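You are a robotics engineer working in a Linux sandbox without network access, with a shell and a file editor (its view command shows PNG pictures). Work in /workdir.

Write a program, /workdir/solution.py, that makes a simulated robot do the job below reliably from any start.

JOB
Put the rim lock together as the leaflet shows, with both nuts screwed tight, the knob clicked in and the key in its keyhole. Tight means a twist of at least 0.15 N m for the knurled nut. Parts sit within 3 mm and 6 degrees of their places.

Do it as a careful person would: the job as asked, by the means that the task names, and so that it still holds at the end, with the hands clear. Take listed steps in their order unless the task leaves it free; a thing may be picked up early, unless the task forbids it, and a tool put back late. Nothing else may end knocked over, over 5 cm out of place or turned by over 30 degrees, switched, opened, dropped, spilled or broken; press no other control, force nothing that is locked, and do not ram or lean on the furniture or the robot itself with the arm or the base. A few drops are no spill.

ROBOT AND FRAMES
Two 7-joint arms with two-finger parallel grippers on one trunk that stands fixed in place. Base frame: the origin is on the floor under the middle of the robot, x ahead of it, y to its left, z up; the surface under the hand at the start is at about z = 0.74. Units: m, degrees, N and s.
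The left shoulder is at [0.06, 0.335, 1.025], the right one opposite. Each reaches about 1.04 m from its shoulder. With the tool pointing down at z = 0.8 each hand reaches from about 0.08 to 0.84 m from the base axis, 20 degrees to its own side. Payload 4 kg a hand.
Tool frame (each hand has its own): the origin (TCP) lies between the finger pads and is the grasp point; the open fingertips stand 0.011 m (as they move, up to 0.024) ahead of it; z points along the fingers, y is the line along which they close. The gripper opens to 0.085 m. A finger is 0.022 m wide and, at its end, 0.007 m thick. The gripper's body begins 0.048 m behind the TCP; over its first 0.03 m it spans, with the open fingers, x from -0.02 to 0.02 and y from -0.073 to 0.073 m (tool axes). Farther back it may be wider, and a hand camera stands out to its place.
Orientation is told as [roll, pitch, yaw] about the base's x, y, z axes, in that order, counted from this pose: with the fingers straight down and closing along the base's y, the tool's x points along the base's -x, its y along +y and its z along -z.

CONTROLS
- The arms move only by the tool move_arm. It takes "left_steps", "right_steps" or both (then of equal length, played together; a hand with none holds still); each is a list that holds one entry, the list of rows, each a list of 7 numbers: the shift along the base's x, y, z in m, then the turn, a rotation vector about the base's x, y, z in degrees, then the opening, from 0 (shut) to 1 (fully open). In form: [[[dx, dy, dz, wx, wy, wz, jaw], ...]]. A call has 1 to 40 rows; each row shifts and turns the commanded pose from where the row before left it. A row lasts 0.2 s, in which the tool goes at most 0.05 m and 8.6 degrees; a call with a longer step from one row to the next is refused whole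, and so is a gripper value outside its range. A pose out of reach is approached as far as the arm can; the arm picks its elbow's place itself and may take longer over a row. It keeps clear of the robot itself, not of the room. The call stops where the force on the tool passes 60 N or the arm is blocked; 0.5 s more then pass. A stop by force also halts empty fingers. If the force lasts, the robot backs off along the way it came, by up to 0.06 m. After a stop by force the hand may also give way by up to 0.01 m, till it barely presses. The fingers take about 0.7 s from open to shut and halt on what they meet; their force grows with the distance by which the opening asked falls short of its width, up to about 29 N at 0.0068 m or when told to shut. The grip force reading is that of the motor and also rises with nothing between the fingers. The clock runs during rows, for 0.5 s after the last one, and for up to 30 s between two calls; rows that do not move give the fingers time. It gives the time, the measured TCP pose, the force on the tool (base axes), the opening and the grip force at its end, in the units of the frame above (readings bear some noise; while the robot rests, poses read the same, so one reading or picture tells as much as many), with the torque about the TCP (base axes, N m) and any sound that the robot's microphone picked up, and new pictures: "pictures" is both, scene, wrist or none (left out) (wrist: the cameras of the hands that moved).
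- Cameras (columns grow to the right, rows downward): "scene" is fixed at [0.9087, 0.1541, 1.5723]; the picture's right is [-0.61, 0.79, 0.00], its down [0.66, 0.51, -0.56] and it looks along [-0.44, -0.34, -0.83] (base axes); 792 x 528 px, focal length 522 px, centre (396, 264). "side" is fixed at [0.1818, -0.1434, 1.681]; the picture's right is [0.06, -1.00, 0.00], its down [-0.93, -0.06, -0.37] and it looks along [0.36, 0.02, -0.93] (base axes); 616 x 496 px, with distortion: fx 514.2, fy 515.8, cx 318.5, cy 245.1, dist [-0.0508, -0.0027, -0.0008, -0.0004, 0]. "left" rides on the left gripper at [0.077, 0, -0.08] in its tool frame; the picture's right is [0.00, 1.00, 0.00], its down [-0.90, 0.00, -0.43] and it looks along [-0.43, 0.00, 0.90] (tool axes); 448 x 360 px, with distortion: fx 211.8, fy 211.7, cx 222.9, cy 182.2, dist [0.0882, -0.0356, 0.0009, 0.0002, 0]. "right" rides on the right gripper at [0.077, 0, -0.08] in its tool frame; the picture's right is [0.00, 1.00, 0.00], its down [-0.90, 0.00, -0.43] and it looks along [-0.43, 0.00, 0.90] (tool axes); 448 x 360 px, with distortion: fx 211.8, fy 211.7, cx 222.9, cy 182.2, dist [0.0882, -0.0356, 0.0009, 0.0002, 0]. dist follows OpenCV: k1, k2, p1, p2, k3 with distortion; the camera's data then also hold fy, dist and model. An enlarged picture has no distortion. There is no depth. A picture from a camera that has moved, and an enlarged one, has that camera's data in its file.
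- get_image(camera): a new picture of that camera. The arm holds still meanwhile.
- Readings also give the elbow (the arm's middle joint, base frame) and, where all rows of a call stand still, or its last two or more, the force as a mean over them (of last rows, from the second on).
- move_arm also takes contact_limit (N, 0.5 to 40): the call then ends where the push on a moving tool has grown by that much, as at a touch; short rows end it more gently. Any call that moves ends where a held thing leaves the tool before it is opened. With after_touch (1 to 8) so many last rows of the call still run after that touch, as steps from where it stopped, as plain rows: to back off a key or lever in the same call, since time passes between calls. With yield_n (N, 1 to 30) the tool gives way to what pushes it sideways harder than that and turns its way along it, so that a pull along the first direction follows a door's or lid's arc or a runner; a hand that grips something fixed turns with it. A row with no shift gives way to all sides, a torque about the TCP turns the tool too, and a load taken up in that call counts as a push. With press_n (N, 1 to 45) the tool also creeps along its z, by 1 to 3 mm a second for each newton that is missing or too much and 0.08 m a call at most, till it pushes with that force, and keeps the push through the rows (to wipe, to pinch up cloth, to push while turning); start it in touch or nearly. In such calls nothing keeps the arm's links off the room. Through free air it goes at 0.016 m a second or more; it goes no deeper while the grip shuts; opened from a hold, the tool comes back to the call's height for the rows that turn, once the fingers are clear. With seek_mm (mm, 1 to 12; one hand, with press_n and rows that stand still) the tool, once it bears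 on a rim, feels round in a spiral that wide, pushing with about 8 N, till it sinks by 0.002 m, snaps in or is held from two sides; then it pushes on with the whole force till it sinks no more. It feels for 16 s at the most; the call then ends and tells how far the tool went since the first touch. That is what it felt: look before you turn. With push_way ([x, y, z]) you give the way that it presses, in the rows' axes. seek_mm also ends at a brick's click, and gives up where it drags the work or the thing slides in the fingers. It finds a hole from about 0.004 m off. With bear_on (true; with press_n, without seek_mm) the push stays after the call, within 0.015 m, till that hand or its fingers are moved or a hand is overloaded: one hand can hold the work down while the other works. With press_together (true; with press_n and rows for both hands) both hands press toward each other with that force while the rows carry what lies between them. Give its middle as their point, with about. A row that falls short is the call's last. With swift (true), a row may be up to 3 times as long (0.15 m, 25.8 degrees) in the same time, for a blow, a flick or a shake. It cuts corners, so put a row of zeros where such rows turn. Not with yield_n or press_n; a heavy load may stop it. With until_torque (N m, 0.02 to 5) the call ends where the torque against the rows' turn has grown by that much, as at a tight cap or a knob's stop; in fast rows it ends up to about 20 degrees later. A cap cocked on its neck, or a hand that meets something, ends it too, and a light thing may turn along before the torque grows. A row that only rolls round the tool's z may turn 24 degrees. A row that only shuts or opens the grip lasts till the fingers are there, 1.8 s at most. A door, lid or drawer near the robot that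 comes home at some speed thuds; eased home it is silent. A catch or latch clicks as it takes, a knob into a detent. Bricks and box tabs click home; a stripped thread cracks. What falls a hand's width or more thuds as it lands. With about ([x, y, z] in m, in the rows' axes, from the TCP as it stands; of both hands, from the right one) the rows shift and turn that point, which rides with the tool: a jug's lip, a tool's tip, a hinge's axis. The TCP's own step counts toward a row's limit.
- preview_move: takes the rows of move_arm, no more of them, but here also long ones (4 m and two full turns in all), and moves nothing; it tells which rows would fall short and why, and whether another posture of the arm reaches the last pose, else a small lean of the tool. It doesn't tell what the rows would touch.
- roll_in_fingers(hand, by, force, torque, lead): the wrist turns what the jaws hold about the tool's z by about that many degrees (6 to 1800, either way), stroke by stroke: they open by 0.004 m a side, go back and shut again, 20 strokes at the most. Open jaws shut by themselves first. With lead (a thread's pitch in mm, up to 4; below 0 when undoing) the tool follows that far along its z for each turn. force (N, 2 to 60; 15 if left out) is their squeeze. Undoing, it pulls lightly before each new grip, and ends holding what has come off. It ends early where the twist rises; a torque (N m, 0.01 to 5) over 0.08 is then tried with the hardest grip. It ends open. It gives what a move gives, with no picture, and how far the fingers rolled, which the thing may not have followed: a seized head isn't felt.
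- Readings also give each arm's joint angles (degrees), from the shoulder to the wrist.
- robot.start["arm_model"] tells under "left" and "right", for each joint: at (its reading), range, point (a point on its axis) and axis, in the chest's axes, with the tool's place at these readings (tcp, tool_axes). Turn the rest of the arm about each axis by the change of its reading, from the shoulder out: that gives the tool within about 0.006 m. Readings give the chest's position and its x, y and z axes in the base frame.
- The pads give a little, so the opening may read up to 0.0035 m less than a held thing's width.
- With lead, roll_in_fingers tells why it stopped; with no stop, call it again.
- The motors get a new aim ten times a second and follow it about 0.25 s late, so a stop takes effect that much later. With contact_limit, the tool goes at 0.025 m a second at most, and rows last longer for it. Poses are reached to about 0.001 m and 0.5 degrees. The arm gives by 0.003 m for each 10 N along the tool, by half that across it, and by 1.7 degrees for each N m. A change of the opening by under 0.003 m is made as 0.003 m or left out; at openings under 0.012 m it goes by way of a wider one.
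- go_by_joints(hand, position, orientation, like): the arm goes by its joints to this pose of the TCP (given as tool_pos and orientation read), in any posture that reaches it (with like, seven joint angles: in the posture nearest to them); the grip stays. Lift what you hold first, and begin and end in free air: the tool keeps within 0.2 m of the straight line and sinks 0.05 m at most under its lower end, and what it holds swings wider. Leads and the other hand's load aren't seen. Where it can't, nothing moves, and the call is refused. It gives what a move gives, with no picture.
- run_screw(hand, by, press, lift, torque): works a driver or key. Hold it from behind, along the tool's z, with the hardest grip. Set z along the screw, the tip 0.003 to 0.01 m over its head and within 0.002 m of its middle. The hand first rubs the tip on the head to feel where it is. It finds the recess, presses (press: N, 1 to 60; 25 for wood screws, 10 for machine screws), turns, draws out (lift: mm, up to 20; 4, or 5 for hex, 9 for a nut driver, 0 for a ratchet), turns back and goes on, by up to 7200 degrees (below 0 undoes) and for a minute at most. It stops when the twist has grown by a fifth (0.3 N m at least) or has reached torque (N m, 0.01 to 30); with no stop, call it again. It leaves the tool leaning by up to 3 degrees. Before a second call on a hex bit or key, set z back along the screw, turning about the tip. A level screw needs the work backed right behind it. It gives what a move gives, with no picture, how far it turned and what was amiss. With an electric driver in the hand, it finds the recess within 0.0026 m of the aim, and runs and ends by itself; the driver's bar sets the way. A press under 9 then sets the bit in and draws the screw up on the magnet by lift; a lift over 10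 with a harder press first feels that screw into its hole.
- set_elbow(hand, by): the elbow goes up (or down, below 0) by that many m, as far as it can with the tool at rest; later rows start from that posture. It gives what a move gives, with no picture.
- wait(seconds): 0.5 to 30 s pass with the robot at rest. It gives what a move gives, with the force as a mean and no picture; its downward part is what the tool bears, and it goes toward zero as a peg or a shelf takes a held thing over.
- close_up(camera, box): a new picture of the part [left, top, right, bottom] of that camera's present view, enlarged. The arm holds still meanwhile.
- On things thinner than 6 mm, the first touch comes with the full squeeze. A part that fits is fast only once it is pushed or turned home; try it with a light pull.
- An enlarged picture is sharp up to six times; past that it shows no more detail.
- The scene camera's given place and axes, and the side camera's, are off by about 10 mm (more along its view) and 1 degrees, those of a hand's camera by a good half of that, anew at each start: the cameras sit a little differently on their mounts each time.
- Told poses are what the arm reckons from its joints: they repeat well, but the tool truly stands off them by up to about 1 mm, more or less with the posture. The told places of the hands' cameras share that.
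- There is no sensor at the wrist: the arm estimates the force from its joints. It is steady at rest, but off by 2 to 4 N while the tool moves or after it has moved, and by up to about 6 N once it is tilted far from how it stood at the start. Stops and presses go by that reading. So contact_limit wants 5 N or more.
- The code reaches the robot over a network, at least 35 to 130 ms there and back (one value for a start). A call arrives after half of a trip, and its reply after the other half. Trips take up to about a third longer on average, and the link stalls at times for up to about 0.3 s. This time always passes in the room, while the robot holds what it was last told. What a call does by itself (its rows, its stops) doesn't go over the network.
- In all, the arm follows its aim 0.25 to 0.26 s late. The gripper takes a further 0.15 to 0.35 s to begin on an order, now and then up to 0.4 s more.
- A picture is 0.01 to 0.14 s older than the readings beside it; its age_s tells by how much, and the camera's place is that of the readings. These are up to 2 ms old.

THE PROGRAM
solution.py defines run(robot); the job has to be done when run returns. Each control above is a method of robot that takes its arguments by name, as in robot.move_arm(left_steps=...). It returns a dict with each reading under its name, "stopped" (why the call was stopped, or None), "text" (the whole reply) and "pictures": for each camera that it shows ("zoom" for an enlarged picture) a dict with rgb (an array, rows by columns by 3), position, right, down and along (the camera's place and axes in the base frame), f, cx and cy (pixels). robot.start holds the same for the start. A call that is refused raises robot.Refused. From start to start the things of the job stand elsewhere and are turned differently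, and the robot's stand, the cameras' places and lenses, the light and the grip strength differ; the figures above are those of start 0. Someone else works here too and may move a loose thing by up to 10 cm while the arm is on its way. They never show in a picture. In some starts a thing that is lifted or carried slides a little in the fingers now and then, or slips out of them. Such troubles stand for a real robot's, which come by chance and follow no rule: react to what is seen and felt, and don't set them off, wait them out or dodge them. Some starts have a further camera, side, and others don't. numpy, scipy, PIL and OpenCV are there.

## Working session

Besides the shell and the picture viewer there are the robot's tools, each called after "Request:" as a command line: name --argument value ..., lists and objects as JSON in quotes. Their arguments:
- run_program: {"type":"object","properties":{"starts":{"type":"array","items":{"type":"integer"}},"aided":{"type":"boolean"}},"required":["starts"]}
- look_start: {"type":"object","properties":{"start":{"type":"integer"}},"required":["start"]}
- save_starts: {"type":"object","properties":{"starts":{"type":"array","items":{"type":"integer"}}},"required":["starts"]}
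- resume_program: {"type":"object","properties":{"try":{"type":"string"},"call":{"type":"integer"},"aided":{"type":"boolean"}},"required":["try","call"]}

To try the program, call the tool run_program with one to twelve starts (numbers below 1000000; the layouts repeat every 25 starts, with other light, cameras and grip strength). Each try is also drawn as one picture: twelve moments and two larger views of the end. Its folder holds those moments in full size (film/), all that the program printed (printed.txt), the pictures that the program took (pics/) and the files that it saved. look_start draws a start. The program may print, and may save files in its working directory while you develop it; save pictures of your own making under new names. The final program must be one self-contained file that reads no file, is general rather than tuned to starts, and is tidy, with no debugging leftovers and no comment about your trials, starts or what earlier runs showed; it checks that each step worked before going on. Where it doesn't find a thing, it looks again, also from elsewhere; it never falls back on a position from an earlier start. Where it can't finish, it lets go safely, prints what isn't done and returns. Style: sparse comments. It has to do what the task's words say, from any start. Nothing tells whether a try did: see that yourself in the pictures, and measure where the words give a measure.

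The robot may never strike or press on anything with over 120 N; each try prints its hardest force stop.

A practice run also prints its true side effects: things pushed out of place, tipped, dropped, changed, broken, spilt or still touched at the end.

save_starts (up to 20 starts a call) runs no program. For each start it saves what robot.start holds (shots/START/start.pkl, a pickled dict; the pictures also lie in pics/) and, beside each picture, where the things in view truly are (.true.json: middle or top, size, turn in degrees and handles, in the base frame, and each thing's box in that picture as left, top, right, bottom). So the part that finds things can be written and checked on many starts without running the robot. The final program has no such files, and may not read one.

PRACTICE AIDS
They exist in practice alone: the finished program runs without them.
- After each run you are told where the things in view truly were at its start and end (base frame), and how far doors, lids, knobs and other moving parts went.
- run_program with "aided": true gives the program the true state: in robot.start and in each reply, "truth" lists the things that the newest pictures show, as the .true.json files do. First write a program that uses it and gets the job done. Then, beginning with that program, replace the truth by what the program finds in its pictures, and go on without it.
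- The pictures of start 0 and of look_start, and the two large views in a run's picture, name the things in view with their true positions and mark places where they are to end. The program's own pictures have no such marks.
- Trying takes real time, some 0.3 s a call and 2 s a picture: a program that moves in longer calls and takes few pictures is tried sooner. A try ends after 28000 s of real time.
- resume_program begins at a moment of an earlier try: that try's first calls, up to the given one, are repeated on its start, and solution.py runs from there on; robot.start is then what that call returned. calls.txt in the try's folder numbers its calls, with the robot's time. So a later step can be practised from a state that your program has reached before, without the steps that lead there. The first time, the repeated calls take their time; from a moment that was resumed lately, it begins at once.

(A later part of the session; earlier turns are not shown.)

```bash
cd /workdir && for s in 25 26 33 34 35 36; do echo "=== $s"; grep -E "!!|STAND|DRAG|SABOT|swing stopped|ASIDE|PASS|left the tool" runs/027_start$s/log.txt | cut -c1-190; done
```

```text
=== 25
  98    stopped: stopped in row 5 (right hand): the held thing left the tool; the commanded pose is now the measured  F [2.5 1.6 0. ]
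  98 !! Trying again: the follower slipped out of the fingers.
  99 SABOTAGE follower 0.62 [  8.26 -33.42  62.37]
  99 !! Trying again: the follower slipped out of the fingers.
 123 ASIDE follower right 9.9 open 20.3 29.1 tilts 18 46 skew 20 tip [-4.94  6.91 10.15] to [ 240.   -130.     14.49] [ 0.95 -0.32  0.  ]
 131 ASIDE follower right 8.1 open 17.8 26.8 tilts 45 45 skew 0 tip [ 2.16 -0.7   9.6 ] to [ 240.   -130.     10.18] [0. 0. 1.]
 131    stopped: stopped in row 4 (right hand): the held thing left the tool; the commanded pose is now the measured  F [0.6 0.7 2.1]
 131 !! Trying again: the follower slipped out of the fingers.
 154 ASIDE follower right 1.7 open 20.3 29.3 tilts 0 1 skew 0 tip [-5.65  1.84 10.15] to [ 240.   -130.     14.49] [ 0.95 -0.32  0.  ]
 176 ASIDE follower right 1.7 open 20.3 29.3 tilts 0 1 skew 0 tip [-5.65  1.84 10.15] to [ 240.   -130.     14.49] [ 0.95 -0.32  0.  ]
 199 ASIDE follower right 2.1 open 17.8 26.8 tilts 18 18 skew 0 tip [-2.49  0.79 25.37] to [ 240.   -130.     14.49] [ 0.95 -0.32  0.  ]
 223 ASIDE follower right 2.8 open 20.3 29.3 tilts 0 1 skew 0 tip [-5.65  1.83 10.15] to [ 240.   -130.     14.49] [ 0.95 -0.32  0.  ]
 246 ASIDE follower right 2.9 open 20.3 29.3 tilts 1 1 skew 0 tip [-5.61  1.82 10.15] to [ 240.   -130.     14.49] [ 0.95 -0.32  0.  ]
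 264 ASIDE follower right 3.3 open 17.8 26.8 tilts 18 18 skew 0 tip [-2.49  0.79 25.34] to [ 240.   -130.     14.49] [ 0.95 -0.32  0.  ]
 282 ASIDE follower right 3.3 open 17.8 26.8 tilts 18 18 skew 0 tip [-2.41  1.01 25.08] to [ 240.   -130.     14.49] [ 0.95 -0.32  0.  ]
 291 ASIDE follower right 8.3 open 17.8 26.8 tilts 45 45 skew 0 tip [ 2.17 -0.71  9.64] to [ 240.   -130.     10.18] [0. 0. 1.]
 294 SABOTAGE dead bolt 0.72 [ 35.81 -64.92  63.8 ]
 294 !! Trying again: the dead bolt slipped out of the fingers.
 332    stopped: stopped in row 4 (right hand): the held thing left the tool; the commanded pose is now the measured  F [ 0.9  1.2 -1. ]
 332 !! Trying again: the dead bolt slipped out of the fingers.
 352 SABOTAGE knurled nut 0.36 [  3.11 -67.63  57.32]
 352 !! Trying again: the knurled nut slipped out of the fingers.
 366 PASS knurled nut left 5.7 open 14.0 23.0 tilts 18 78 skew 0 tip [-3.68 -7.31  0.8 ] to [  20.03 -130.    141.05] [-0.13  0.99  0.06]
 366 PASS knurled nut right 0.4 open 25.2 34.2 tilts 171 9 skew 0 tip [-0.37  0.37  5.22] to [  20.   -130.      6.53] [0. 0. 1.]
 373 SABOTAGE door key 0.53 [102.21  17.81  87.29]
 373 !! Trying again: the door key slipped out of the fingers.
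 503 !! Trying again: the door key was not found.
 657 !! Trying again: the door key was not found.
 812 !! Trying again: the door key was not found.
1031 !! Trying again: the door key was not found.
1031 !! Giving up: DEV CAP.
1031 !! Not in place: door key.
=== 26
 103 ASIDE door knob right 9.5 open 10.7 14.2 tilts 0 0 skew 0 tip [-4.47 -1.57  9.46] to [ 120.01 -210.     22.5 ] [0.9  0.31 0.31]
 110 SABOTAGE follower 1.0 [-24.53   7.27  72.12]
 110 !! Trying again: the follower slipped out of the fingers.
 127 ASIDE follower left 10.2 open 17.8 26.8 tilts 45 45 skew 0 tip [-2.07 -0.9   9.61] to [ 240.   -130.      9.97] [0. 0. 1.]
 130 SABOTAGE dead bolt 0.68 [-64.1  -44.95  72.8 ]
 130 !! Trying again: the dead bolt slipped out of the fingers.
 168 PASS dead bolt right 6.3 open 14.0 20.0 tilts 30 59 skew 0 tip [54.49  0.1   7.  ] to [-199.97 -170.02   79.69] [0.13 0.51 0.85]
 168 PASS dead bolt left 3.1 open 19.6 28.6 tilts 90 0 skew 0 tip [0.   0.   1.15] to [-200.   -170.      6.97] [0. 0. 1.]
 183 SABOTAGE lock cover 0.07 [ -20.71 -142.38   86.23]
 183 !! Trying again: the lock cover slipped out of the fingers.
 193 ASIDE knurled nut right 2.1 open 25.2 34.2 tilts 18 18 skew 0 tip [-1.99  4.89  6.9 ] to [  20.   -130.      6.35] [0. 0. 1.]
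 199 ASIDE knurled nut left 1.2 open 25.2 34.2 tilts 9 9 skew 0 tip [-0.35 -0.38  5.22] to [ -60.   -130.      6.38] [0. 0. 1.]
 207 !! The lock is assembled.
=== 33
  87 SABOTAGE latch bolt 0.74 [91.28  2.17 68.43]
  87 !! Trying again: the latch bolt slipped out of the fingers.
 100 ASIDE latch bolt right 4.4 open 10.4 13.9 tilts 2 0 skew 0 tip [16.99 -0.31  5.2 ] to [ 240.01 -210.     17.56] [-0.  1.  0.]
 106 PASS latch bolt right 3.6 open 10.4 19.4 tilts 2 46 skew 0 tip [ 8.   -2.57  5.2 ] to [ 240.1  -210.03  162.53] [-0.21  0.69  0.69]
 106 PASS latch bolt left 4.0 open 7.6 16.6 tilts 89 18 skew 0 tip [-29.37   0.     4.9 ] to [ 240.   -210.      6.71] [0. 0. 1.]
 113 SABOTAGE follower 0.47 [-60.67 -89.65  61.12]
 113 !! Trying again: the follower slipped out of the fingers.
 132 ASIDE follower right 3.3 open 20.3 29.3 tilts 9 1 skew 0 tip [ 5.76  1.87 10.15] to [ 100.01 -170.     14.26] [-0.95 -0.32  0.  ]
 143 ASIDE follower right 8.9 open 17.8 26.8 tilts 46 45 skew 0 tip [-2.07 -0.87  9.57] to [ 100.01 -170.      9.96] [0. 0. 1.]
 158 SABOTAGE lock cover 0.75 [-62.49 -25.38  77.68]
 158 !! Trying again: the lock cover slipped out of the fingers.
 167 SABOTAGE knurled nut 0.53 [ 55.56 -49.23  65.96]
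 167 !! Trying again: the knurled nut slipped out of the fingers.
 172 ASIDE knurled nut right 1.0 open 25.2 34.2 tilts 9 9 skew 0 tip [0.02 0.52 5.22] to [ 100.   -130.      6.27] [0. 0. 1.]
 172 SABOTAGE knurled nut 0.34 [91.76 40.46 57.39]
 172 !! Trying again: the knurled nut slipped out of the fingers.
 184 ASIDE knurled nut right 10.5 open 25.2 34.2 tilts 14 54 skew 0 tip [-6.83  0.34 12.03] to [  80.   -130.      6.28] [0. 0. 1.]
 190 SABOTAGE door key 0.13 [180.19  22.24  87.22]
 190 !! Trying again: the door key slipped out of the fingers.
 235 DRAG door key right 0 [  0.01 -20.    -0.  ] [100.62  48.87   3.57]
 273 DRAG door key right 0 [  0.01 -20.    -0.  ] [100.63  49.02   3.72]
 344 DRAG door key right 0 [  0.01 -20.    -0.  ] [100.8   49.24   3.45]
 378 DRAG door key right 0 [  0.01 -20.    -0.  ] [100.51  49.21   3.73]
 414 DRAG door key right 0 [  0.01 -20.    -0.  ] [100.58  49.24   2.45]
 449 DRAG door key right 0 [-3.82 -9.24  0.  ] [100.97  30.61   3.42]
 457 DRAG door key right 0 [-3.82 -9.24  0.  ] [100.56  30.08   2.49]
 488 DRAG door key right 0 [-3.82 -9.24  0.  ] [100.27  29.69   1.77]
 496 DRAG door key right 0 [  0.01 -20.    -0.  ] [96.85 21.8   0.99]
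 506 DRAG door key right 0 [  0.01 -20.    -0.  ] [97.99  3.87  3.66]
 516 DRAG door key right 0 [  0.01 -20.    -0.  ] [ 97.53 -14.53   3.57]
 527 DRAG door key right 0 [  0.01 -20.    -0.  ] [ 97.56 -14.81   3.48]
 537 DRAG door key right 0 [  0.01 -20.    -0.  ] [ 97.18 -34.31   3.34]
 537 !! Giving up: the door key could not be put in its place.
 537 !! Not in place: door key.
=== 34
 105 SABOTAGE blued lever 0.11 [-167.56    2.66   54.31]
 105 !! Trying again: the blued lever slipped out of the fingers.
 113    stopped: stopped in row 4 (right hand): the held thing left the tool; the commanded pose is now the measured  F [ 0.9 -0.6 -1.1]
 113 !! Trying again: the lock cover slipped out of the fingers.
 122 ASIDE knurled nut right 3.8 open 25.2 34.2 tilts 14 18 skew 0 tip [7.06 2.04 8.9 ] to [ 100.   -130.      6.75] [0. 0. 1.]
 122    swing stopped: stopped (right hand): the held thing left the tool; the commanded pose is now the measured one
 122 !! Trying again: the knurled nut slipped out of the fingers.
 131 PASS knurled nut right 8.9 open 14.0 23.0 tilts 5 41 skew 0 tip [-5.96 -0.52 -6.9 ] to [  99.99 -130.03   70.66] [0.75 0.12 0.66]
 131 PASS knurled nut left 1.9 open 25.2 34.2 tilts 82 9 skew 0 tip [-7.3  -4.22  9.22] to [ 100.   -130.      6.75] [0. 0. 1.]
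 132    swing stopped: stopped (left hand): the held thing left the tool; the commanded pose is now the measured one
 132 !! Trying again: the knurled nut slipped out of the fingers.
 164 PASS knurled nut left 4.8 open 25.2 34.2 tilts 18 75 skew 0 tip [-4.91 -5.47  8.1 ] to [ 139.99 -130.04  104.7 ] [0.19 0.98 0.  ]
 164 PASS knurled nut right 1.3 open 25.2 34.2 tilts 153 27 skew 0 tip [ 5.24 -5.24  8.49] to [ 140.   -130.      6.76] [0. 0. 1.]
 176    stopped: stopped in row 5 (right hand): the held thing left the tool; the commanded pose is now the measured  F [-2.5 -1.5 -0.7]
 176 !! Trying again: the door key slipped out of the fingers.
 205 !! The lock is assembled.
=== 35
  77 SABOTAGE latch spring 0.29 [-174.73   84.38   55.16]
  77 !! Trying again: the latch spring slipped out of the fingers.
  99    swing stopped: stopped (left hand): the held thing left the tool; the commanded pose is now the measured one
  99 !! Trying again: the follower slipped out of the fingers.
 105    swing stopped: stopped (left hand): the held thing left the tool; the commanded pose is now the measured one
 105 !! Trying again: the dead bolt slipped out of the fingers.
 117 PASS dead bolt left 3.7 open 14.0 23.0 tilts 17 45 skew 0 tip [61.83  4.11  7.  ] to [  80.03 -150.04   91.05] [ 0.11 -0.7   0.71]
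 117 PASS dead bolt right 1.9 open 19.6 28.6 tilts 90 0 skew 0 tip [18.    0.    1.15] to [  80.   -150.      7.12] [0. 0. 1.]
 121 SABOTAGE brass lever 0.73 [-48.23 -15.96  69.09]
 121 !! Trying again: the brass lever slipped out of the fingers.
 130 DRAG brass lever left 0 [ 9.24 -3.83 -0.  ] [-48.65 -15.89  17.16]
 136 DRAG brass lever left 0 [ 9.24 -3.83 -0.  ] [-46.05 -16.57  16.91]
 141 DRAG brass lever left 0 [18.47 -7.67 -0.01] [-45.56 -16.32  16.97]
 147 DRAG brass lever left 0 [18.47 -7.67 -0.01] [-45.89 -16.39  16.89]
 153 DRAG brass lever left 0 [ 9.24 -3.83 -0.  ] [-46.05 -16.66  16.84]
 157 DRAG brass lever left 0 [ 9.24 -3.83 -0.  ] [-45.78 -16.83  16.96]
 161 DRAG brass lever left 0 [ 9.24 -3.83 -0.  ] [-45.48 -16.57  17.  ]
 165 DRAG brass lever left 0 [ 9.24 -3.83 -0.  ] [-46.19 -16.7   16.77]
 170 DRAG brass lever left 0 [18.47 -7.67 -0.01] [-45.86 -16.37  16.95]
 176 DRAG brass lever left 0 [18.47 -7.67 -0.01] [-46.01 -16.37  16.93]
 182 DRAG brass lever left 0 [ 9.24 -3.83 -0.  ] [-46.19 -16.58  16.87]
 186 DRAG brass lever left 0 [18.47 -7.67 -0.01] [-46.   -16.47  17.  ]
 193 DRAG brass lever left 0 [ 9.24 -3.83 -0.  ] [-45.9  -16.63  16.82]
 194 !! Giving up: the brass lever could not be put in its place.
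 194 !! Not in place: brass lever, blued lever, lock cover, knurled nut, knurled nut, door knob, door key.
=== 36
  92    stopped: stopped in row 3 (right hand): the held thing left the tool; the commanded pose is now the measured  F [ 1.4 -0.8  0.7]
  92 !! Trying again: the latch spring slipped out of the fingers.
 102    stopped: stopped in row 3 (right hand): the held thing left the tool; the commanded pose is now the measured  F [ 2.6 -1.7  0.1]
 110 SABOTAGE follower 0.97 [-21.37  -9.47  69.19]
 110 !! Trying again: the follower slipped out of the fingers.
 133 ASIDE follower right 10.2 open 20.3 28.4 tilts 18 19 skew 40 tip [-1.26 -8.42 10.15] to [ 240.01 -129.99   14.76] [ 0.95 -0.32  0.  ]
 133 !! Trying again: the follower was not gripped.
 149 ASIDE follower right 9.1 open 20.3 28.4 tilts 18 19 skew 40 tip [-1.26 -8.37 10.15] to [ 240.01 -129.99   14.76] [ 0.95 -0.32  0.  ]
 149 !! Trying again: the follower was not gripped.
 154 DRAG follower left 0 [18.51  7.58 -0.01] [-50.66 -23.88  22.27]
 171 ASIDE follower right 4.4 open 20.3 29.3 tilts 20 28 skew 0 tip [-4.4   3.3  10.15] to [ 240.01 -129.99   14.76] [ 0.95 -0.32  0.  ]
 178 ASIDE follower right 9.1 open 17.8 26.8 tilts 45 45 skew 0 tip [ 3.23 -1.    9.86] to [ 240.01 -130.     10.46] [0. 0. 1.]
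 199 SABOTAGE knurled nut 0.52 [66.11 48.41 71.09]
 199 !! Trying again: the knurled nut slipped out of the fingers.
 203 SABOTAGE door knob 0.3 [-92.8   33.54  78.92]
 203 !! Trying again: the door knob slipped out of the fingers.
 215 SABOTAGE door key 0.99 [  6.29   2.91 139.87]
 215 !! Trying again: the door key slipped out of the fingers.
 257 !! Trying again: the door key was not gripped.
 265 ASIDE door key right 18.6 open 25.3 34.3 tilts 45 45 skew 40 tip [ 0.   -5.98 51.75] to [ 100.01 -149.99   11.39] [-0. -1.  0.]
 280 ASIDE door key left 3.9 open 6.0 39.9 tilts 0 1 skew 20 tip [ 0.03  1.93 29.  ] to [ 100.01 -149.99   11.39] [-0. -1.  0.]
 295 STAND UP right 2.7 tilts 22 18
 297 !! The lock is assembled.
```

```bash
cd /workdir && for s in 27 28 30 31 32; do tail -2 runs/027_start$s/log.txt | cut -c1-150; done; cat src/d_fit.py src/e_find.py
```

```text
  30        0 0 [0.66 0.42 0.31 0.04] 0.66
  30  found latch bolt 0.66 [  55.27 -166.05    7.57] up [-0.01 -0.02  1.  ]
  61        0 0 [0.59 0.32 0.21 0.31] 0.59
  61  found latch bolt 0.59 [-11.75 -85.75   8.46] up [0. 0. 1.]
  59        0 0 [0.65 0.16 0.12 0.09] 0.65
  59  found latch bolt 0.65 [ 261.79 -180.46    7.88] up [-0. -0.  1.]
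  60        0 0 [0.52 0.12 0.1  0.21] 0.52
  60  found latch bolt 0.52 [ 23.2  116.11   6.89] up [0. 0. 1.]
 100        0 0 [0.68 0.31 0.41 0.45] 0.68
 100  found dead bolt 0.68 [ 131.84 -141.3     7.01] up [ 0.01 -0.    1.  ]
# Pictures, and fitting models to the edges in them.

def sample(image, u, v):
    return cv2.remap(image, u.astype(np.float32), v.astype(np.float32), cv2.INTER_LINEAR)


def tensor(image):
    gx, gy = (cv2.Scharr(image, cv2.CV_32F, *d, scale=1 / 32) for d in ((1, 0), (0, 1)))
    return np.dstack([(gx * gx).sum(2), (gx * gy).sum(2), (gy * gy).sum(2)])


def across(J, nx, ny):
    """Strength of the edge with this normal, less that of a crossing one."""
    normal = J[..., 0] * nx * nx + 2 * J[..., 1] * nx * ny + J[..., 2] * ny * ny
    other = J[..., 0] + J[..., 2] - normal
    return np.maximum(np.sqrt(np.maximum(normal, 0)) - np.sqrt(np.maximum(other, 0)), 0)


def join(tiles):
    """One picture from overlapping ones that were taken from the same place."""
    if len(tiles) == 1:
        return tiles[0]
    f = np.mean([t['f'] for t in tiles])
    size = np.array(tiles[0]['rgb'].shape[1::-1])
    corners = np.array([(np.array([[0, 0], size - 1]) - [t['cx'], t['cy']]) * f / t['f'] for t in tiles])
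    lo, hi = corners[:, 0].min(0), corners[:, 1].max(0)
    u, v = np.meshgrid(*[np.minimum(np.arange(n), np.arange(n)[::-1]) + 0.1 for n in size])
    feather = (np.minimum(u, 20) * np.minimum(v, 20))[..., None]
    total = 0
    for t in tiles:
        k = f / t['f']
        warp = np.array([[k, 0, -k * t['cx'] - lo[0]], [0, k, -k * t['cy'] - lo[1]]])
        total += cv2.warpAffine(np.dstack([t['rgb'] * feather, feather]).astype(np.float32), warp,
                                tuple((hi - lo).astype(int)))
    covered = total[..., 3] > 0.005
    nearest = ndimage.distance_transform_edt(~covered, return_distances=False, return_indices=True)
    total = total[tuple(nearest)]
    return dict(rgb=np.rint(total[..., :3] / total[..., 3:]).astype(np.uint8), f=f, cx=-lo[0], cy=-lo[1])


class View:
    """An undistorted picture from a hand's camera; the fingers hide part of it."""

    def __init__(self, picture, tool, camera, width):
        self.T, self.tool, self.hiding = tool @ camera, tool, [(hand_shape(round(width)), tool)]
        self.f, self.c = picture['f'], np.array([picture['cx'], picture['cy']])
        self.width = width  # dev
        self.rgb = np.asarray(picture['rgb'])
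        self.size = np.array(self.rgb.shape[1::-1])
        self.smooth = cv2.GaussianBlur(np.sqrt(self.rgb.astype(np.float32) + 10), (0, 0), 0.8)
        self.J = tensor(self.smooth)
        self.grain = max(0.03, np.percentile(np.sqrt(self.J[..., 0] + self.J[..., 2]), 35))

    @property
    def eye(self):
        return self.T[:3, 3]

    def project(self, points):
        c = apply(inv(self.T), points)
        return self.f * c[..., :2] / np.maximum(c[..., 2:], 1e-3) + self.c, c[..., 2]

    def rays(self, uv):
        return np.c_[(uv - self.c) / self.f, np.ones(len(uv))] @ self.T[:3, :3].T

    def inside(self, uv, margin=2):
        return ((uv > margin) & (uv < self.size - 1 - margin)).all(-1)

    def trace(self, model, T, others, reach, most):
        """Edge strength along the normals of the model's visible edge points."""
        k = model.outline(apply(inv(T), self.eye))
        k = k[self.inside(self.project(apply(T, model.points[k]))[0])][:2 * most]
        points = apply(T, model.points[k])
        seen = in_sight([(model, T), *others, *self.hiding], self.eye, points)
        k, points = k[seen][:most], points[seen][:most]
        if len(k) < 8:
            return None
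        uv, depth = self.project(points)
        n = unit(self.project(points + 1e-4 * model.tangent[k] @ T[:3, :3].T)[0] - uv)[:, ::-1] * [1, -1]
        scale = self.f / np.median(depth)
        half = int(np.clip(reach * scale, 4, 70))
        s = np.arange(-half, half + 1)
        J = sample(self.J, uv[:, :1] + s * n[:, :1], uv[:, 1:] + s * n[:, 1:])
        strength = across(J, n[:, :1], n[:, 1:])
        # How far a point's picture moves along its normal when the point moves.
        push = np.c_[n * self.f, -(n * (uv - self.c)).sum(1)] / depth[:, None] @ self.T[:3, :3].T
        return Trace(k, points, push, strength, half, scale, self.grain, n)


class Trace:
    def __init__(self, index, points, push, strength, half, scale, grain, normals):
        self.index = index  # dev
        self.points, self.push, self.half, self.scale, self.normals = points, push, half, scale, normals
        a, b, c = strength[:, :-2], strength[:, 1:-1], strength[:, 2:]
        peak = (b >= a) & (b > c)
        self.offset = np.arange(1 - half, half) + np.where(peak, (a - c) / np.minimum(2 * (a - 2 * b + c), -1e-9), 0)
        self.weight = peak * b ** 2 / (b ** 2 + (2 * grain) ** 2) * (0.75 + 0.25 * np.minimum(b / (12 * grain), 1))
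        self.tolerance = max(0.8, 0.2 * MM * scale)

    def match(self, shift, width):
        w = self.weight * np.exp(-0.5 * ((self.offset - shift[:, None]) / width) ** 2)
        best = np.arange(len(w)), w.argmax(1)
        return self.offset[best], w[best]

    def support(self, shifts, width):
        """Mean edge evidence for many candidate shifts of the points."""
        r = int(2 * width + 1)
        bell = np.exp(-0.5 * (np.arange(-r, r + 1) / width) ** 2)
        padded = np.pad(self.weight, ((0, 0), (2 * r, 2 * r)))
        n = self.weight.shape[1] + 2 * r
        field = np.max([padded[:, i:i + n] * g for i, g in enumerate(bell)], 0)
        column = np.clip(np.rint(shifts + self.half - 1 + r), 0, n - 1).astype(int)
        return field[np.arange(len(field)), column].mean(1)

    def score(self, shift):
        """The share of points on edges, in the direction where that is least."""
        w = self.match(shift, 1.3 * self.tolerance)[1]
        facing = (self.normals @ circle(0, 0, 1, 16)[:8].T) ** 4
        return (w @ facing / (facing.sum(0) + 2)).min() / 2 + w.mean() / 2

    def jacobian(self, pivot):
        return np.c_[self.push @ pivot[:3, :3], np.cross(self.points - pivot[:3, 3], self.push) @ pivot[:3, :3]]


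def search(traces, jacobians, spread, play, rng):
    """Random search for the small motion that puts most edge points on edges."""
    best, cov = np.zeros(len(spread)), np.diag(spread ** 2)
    for _ in range(4):
        x = best + rng.standard_normal((500, len(spread))) @ np.linalg.cholesky(cov).T
        x[0] = best
        score = -0.004 * ((x / spread) ** 2).sum(1)
        for t, J in zip(traces, jacobians):
            width = max(t.tolerance, 0.8 * play * t.scale, 0.3 * np.sqrt(((J @ cov) * J).sum(1).mean()))
            score += t.support(x @ J.T, width) / len(traces)
        top = x[np.argsort(-score)[:20]]
        best, cov = top[0], 0.7 * np.cov(top.T) + 0.06 * cov
    return best


def solve(traces, jacobians, x, prior, bias, widths):
    for width in widths:
        H, g = np.diag(1 / prior ** 2), -bias / prior ** 2
        for t, J in zip(traces, jacobians):
            offset, w = t.match(J @ x, width * t.tolerance)
            w = w * min(1, 60 / len(w)) / t.tolerance ** 2
            H, g = H + J.T @ (J * w[:, None]), g + J.T @ (w * offset)
        x = np.linalg.solve(H, g)
    return x


def fit(model, T, views, spread, others=(), pads=None, rounds=3, most=260, play=0.5):
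    """Refines a pose; spread is how far off it may be (mm and degrees). Also returns the share of edges found.

    Each of several views may itself be out of place by play. The pose of a held part is in tool axes and its
    spread in those of the pads; how large it looks is not trusted.
    """
    spread = np.array(spread, float) * np.repeat([MM, np.pi / 180], 3)
    play = play * MM if len(views) > 1 else 1e-6
    prior = np.r_[spread, np.tile([play, play, 3 * play if pads is None else 3 * MM], len(views))]
    frames = [np.eye(4) if pads is None else view.tool for view in views]
    sights = [swing(UP, apply(frame @ T, model.centre) - view.eye) for frame, view in zip(frames, views)]
    total, score, rng = np.zeros(len(prior)), 0, np.random.default_rng(0)
    for i in range(rounds):
        reach = 2.5 * (spread[:3].max() + model.radius * spread[3:].max() / 2) / (1 + 2 * i) + play
        pivot = pose(apply(T, model.centre)) if pads is None else pads
        traces, jacobians = [], []
        for view, frame, sight, own in zip(views, frames, sights, np.arange(6, len(prior)).reshape(-1, 3)):
            frame = pose(sight @ total[own]) @ frame
            t = view.trace(model, frame @ T, others, reach, most)
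            if t:
                J = np.zeros((len(t.points), len(prior)))
                J[:, :6], J[:, own] = t.jacobian(frame @ pivot), t.push @ sight
                traces.append(t)
                jacobians.append(J)
        if not traces:
            return T, 0
        x = np.zeros(len(prior))
        if i < rounds - 1:
            x[:6] = search(traces, [J[:, :6] for J in jacobians], spread / (1 + 3 * i), play * (i == 0), rng)
        x = solve(traces, jacobians, x, prior, total, (2.5, 1.8, 1.3, 1.3))
        total += x
        T = pivot @ twist(x[:6]) @ inv(pivot) @ T
        score = np.average([t.score(J @ x) for t, J in zip(traces, jacobians)], weights=[len(J) for J in jacobians])
    return T, score


def likeliest(fits, default=None):
    return max(fits, key=lambda f: f[1], default=default)


def apart(model, A, B):
    """The most that any corner of the model differs between two poses."""
    return np.linalg.norm(apply(A, model.corners) - apply(B, model.corners), axis=1).max()


def leaning(model, T):
    """The pose tipped to four sides."""
    middle, level = pose(apply(T, model.centre)), turn(UP, heading(T))
    return [middle @ pose(R=turn(axis, a)) @ inv(middle) @ T for axis in level.T[:2] for a in (-18, 18)]


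def hue(model, T, views):
    """Near one if the model's brass and blued faces have their colours in the pictures, less if not."""
    right = []
    for view in views:
        uv = view.project(apply(T, 0.9 * model.points[:150] + 0.1 * model.centre))[0]
        uv = uv[view.inside(uv)]
        if len(uv):
            colours = cast([(model, T)], view.eye, view.rays(uv))[1]
            r, _, b = sample(view.rgb, uv[:, :1], uv[:, 1:])[:, 0].T.astype(float)
            right += [*((r > 1.7 * b) | (r > 190))[colours == BRASS], *(b > 1.1 * r)[colours == BLUE]]
    return min(1, 0.4 + 1.5 * np.mean(right)) if right else 1


# Finding things: outlines as seen from above are slid over the edges of several views.

BINS, LEVEL = 8, 4 * MM


def bin_of(direction):
    return np.arctan2(direction[:, 1], direction[:, 0]) / np.pi * BINS % BINS


@functools.lru_cache(12)
def edges_of(view):
    """Rays through the edge pixels, the bench-plane direction of each edge, and its weight."""
    xx, xy, yy = view.J.transpose(2, 0, 1)
    normal = 0.5 * np.arctan2(2 * xy, xx - yy)
    nx, ny = np.cos(normal), np.sin(normal)
    strength = across(view.J, nx, ny)
    u, v = np.meshgrid(*map(np.arange, view.size))
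    ridge = (strength >= sample(strength, u + nx, v + ny)) & (strength > sample(strength, u - nx, v - ny))
    ridge &= (strength > 2 * view.grain) & view.inside(np.dstack([u, v]), 3)
    uv = np.c_[u[ridge], v[ridge]]
    rays, beside = (r / -r[:, 2:] for r in (view.rays(uv), view.rays(uv + np.c_[-ny[ridge], nx[ridge]])))
    return uv, rays, beside - rays, 1 / (1 + (4 * view.grain / strength[ridge]) ** 2)


def fresh_edges(view, known, blinds):
    """The edges that the known things do not account for, and that the blinds do not cover."""
    edges = edges_of(view)
    mask = np.zeros(view.size[::-1], np.uint8)
    for model, T in known:
        points = apply(T, model.points[model.outline(apply(inv(T), view.eye))])
        points = points[view.inside(view.project(points)[0])]
        u, v = np.rint(view.project(points[in_sight(known, view.eye, points)])[0]).astype(int).T
        mask[v, u] = 1
    reach = int(1.1 * MM * view.f / (view.eye[2] - BENCH) + 0.5)
    mask = cv2.dilate(mask, cv2.getStructuringElement(cv2.MORPH_ELLIPSE, (2 * reach + 1,) * 2))
    keep = (mask[edges[0][:, 1], edges[0][:, 0]] == 0) & np.isinf(cast(blinds, view.eye, edges[1])[0])
    return [e[keep] for e in edges[1:]]


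@functools.cache
def template(model, rest, count):
    R = np.reshape(rest, (3, 3))
    eye = model.centre + 2 * R[2]
    k = model.outline(eye)
    k = k[np.abs(model.tangent[k] @ R[2]) < 0.9][:3 * count]
    k = k[in_sight([(model, np.eye(4))], eye, model.points[k])][:count]
    return (model.points[k] - model.centre) @ R.T, model.tangent[k] @ R.T


@functools.cache
def attitudes(model):
    """Upward directions that between them come near every way in which the model may be propped."""
    ups = unit(np.random.default_rng(0).standard_normal((3000, 3)))
    ups = ups[np.ptp(model.corners @ ups.T, axis=0) < 0.082]
    marks, chosen = ups * np.maximum(model.hi - model.centre, 0.02), []
    while len(ups):
        chosen.append(ups[0])
        keep = np.linalg.norm(marks - marks[0], axis=1) > 7.5 * MM
        ups, marks = ups[keep], marks[keep]
    return chosen


class Chart:
    def __init__(self, views, corners, cell, known=(), blinds=()):
        self.views, self.lo, self.cell = views, corners.min(0)[:2], cell
        self.edges = [fresh_edges(view, known, blinds) for view in views]
        self.shape = tuple(np.ceil((corners.max(0)[:2] - self.lo) / cell).astype(int))
        self.pad = int(0.11 / cell) + 40
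        self.levels = {}
        self.grid = self.lo + np.moveaxis(np.indices(self.shape), 0, -1) * cell
        self.ground = Terrain(known, BENCH).height(self.grid) if known else np.full(self.shape, np.inf)

    def level(self, n):
        """Per edge direction, how much more evidence each cell holds than its surroundings."""
        if n not in self.levels:
            total, cover = np.zeros((BINS, *self.shape), np.float32), np.zeros(self.shape, np.float32)
            grid = np.dstack([self.grid, np.full(self.shape, n * LEVEL)])
            for view, (rays, direction, weight) in zip(self.views, self.edges):
                cells = np.rint((view.eye[:2] + rays[:, :2] * (view.eye[2] - n * LEVEL) - self.lo) / self.cell)
                ok = ((cells >= 0) & (cells < self.shape)).all(1)
                (i, j), b, weight = cells[ok].astype(int).T, bin_of(direction[ok]), weight[ok]
                field = np.zeros_like(total)
                for near in (np.floor(b), np.floor(b) + 1):
                    np.maximum.at(field, (near.astype(int) % BINS, i, j), weight * np.minimum(2 - 2 * abs(b - near), 1))
                field = np.array([np.maximum(f, 0.6 * cv2.dilate(f, np.ones((3, 3)))) for f in field])
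                total += field - cv2.blur(field.mean(0), (11, 11))
                cover += view.inside(view.project(grid)[0])
            field = (100 * total / np.maximum(cover, 1)).astype(np.int16)
            self.levels[n] = np.pad(field, ((0, 0), (self.pad,) * 2, (self.pad,) * 2))
        return self.levels[n]

    def matches(self, model, R, floors, most, yaws=None, count=110):
        """The best places for a model that rests turned by R on a floor at one of these heights."""
        points, tangents = template(model, tuple(R.ravel()), count)
        if yaws is None:
            yaws = np.linspace(0, 360, int(np.clip(3 * model.radius / self.cell, 24, 120)), endpoint=False)
        depth = -((model.points - model.centre) @ R[2]).min()
        best, which = np.full(self.shape, -30000, np.int16), np.zeros(self.shape, int)
        options = list(itertools.product(floors, yaws))
        starts = {floor: np.where(self.ground < floor - 4 * MM, -10000, 0).astype(np.int16) for floor in floors}
        for index, (floor, yaw) in enumerate(options):
            spun = turn(UP, yaw)
            cells = np.rint((points @ spun.T)[:, :2] / self.cell).astype(int) + self.pad
            bins = np.rint(bin_of(tangents @ spun.T)).astype(int) % BINS
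            score = starts[floor].copy()
            for (i, j), b, n in zip(cells, bins, np.rint((floor + depth + points[:, 2]) / LEVEL)):
                score += self.level(n)[b, i:i + self.shape[0], j:j + self.shape[1]]
            which[score > best] = index
            best = np.maximum(best, score)
        peaks = np.argwhere(best == ndimage.maximum_filter(best, max(3, int(0.012 / self.cell))))
        found = []
        for cell in peaks[np.argsort(-best[tuple(peaks.T)])[:most]]:
            floor, yaw = options[which[tuple(cell)]]
            T = pose([*self.lo + cell * self.cell, floor + depth], turn(UP, yaw) @ R) @ pose(-model.centre)
            found.append((best[tuple(cell)] / 100 / len(points), T))
        return found
```

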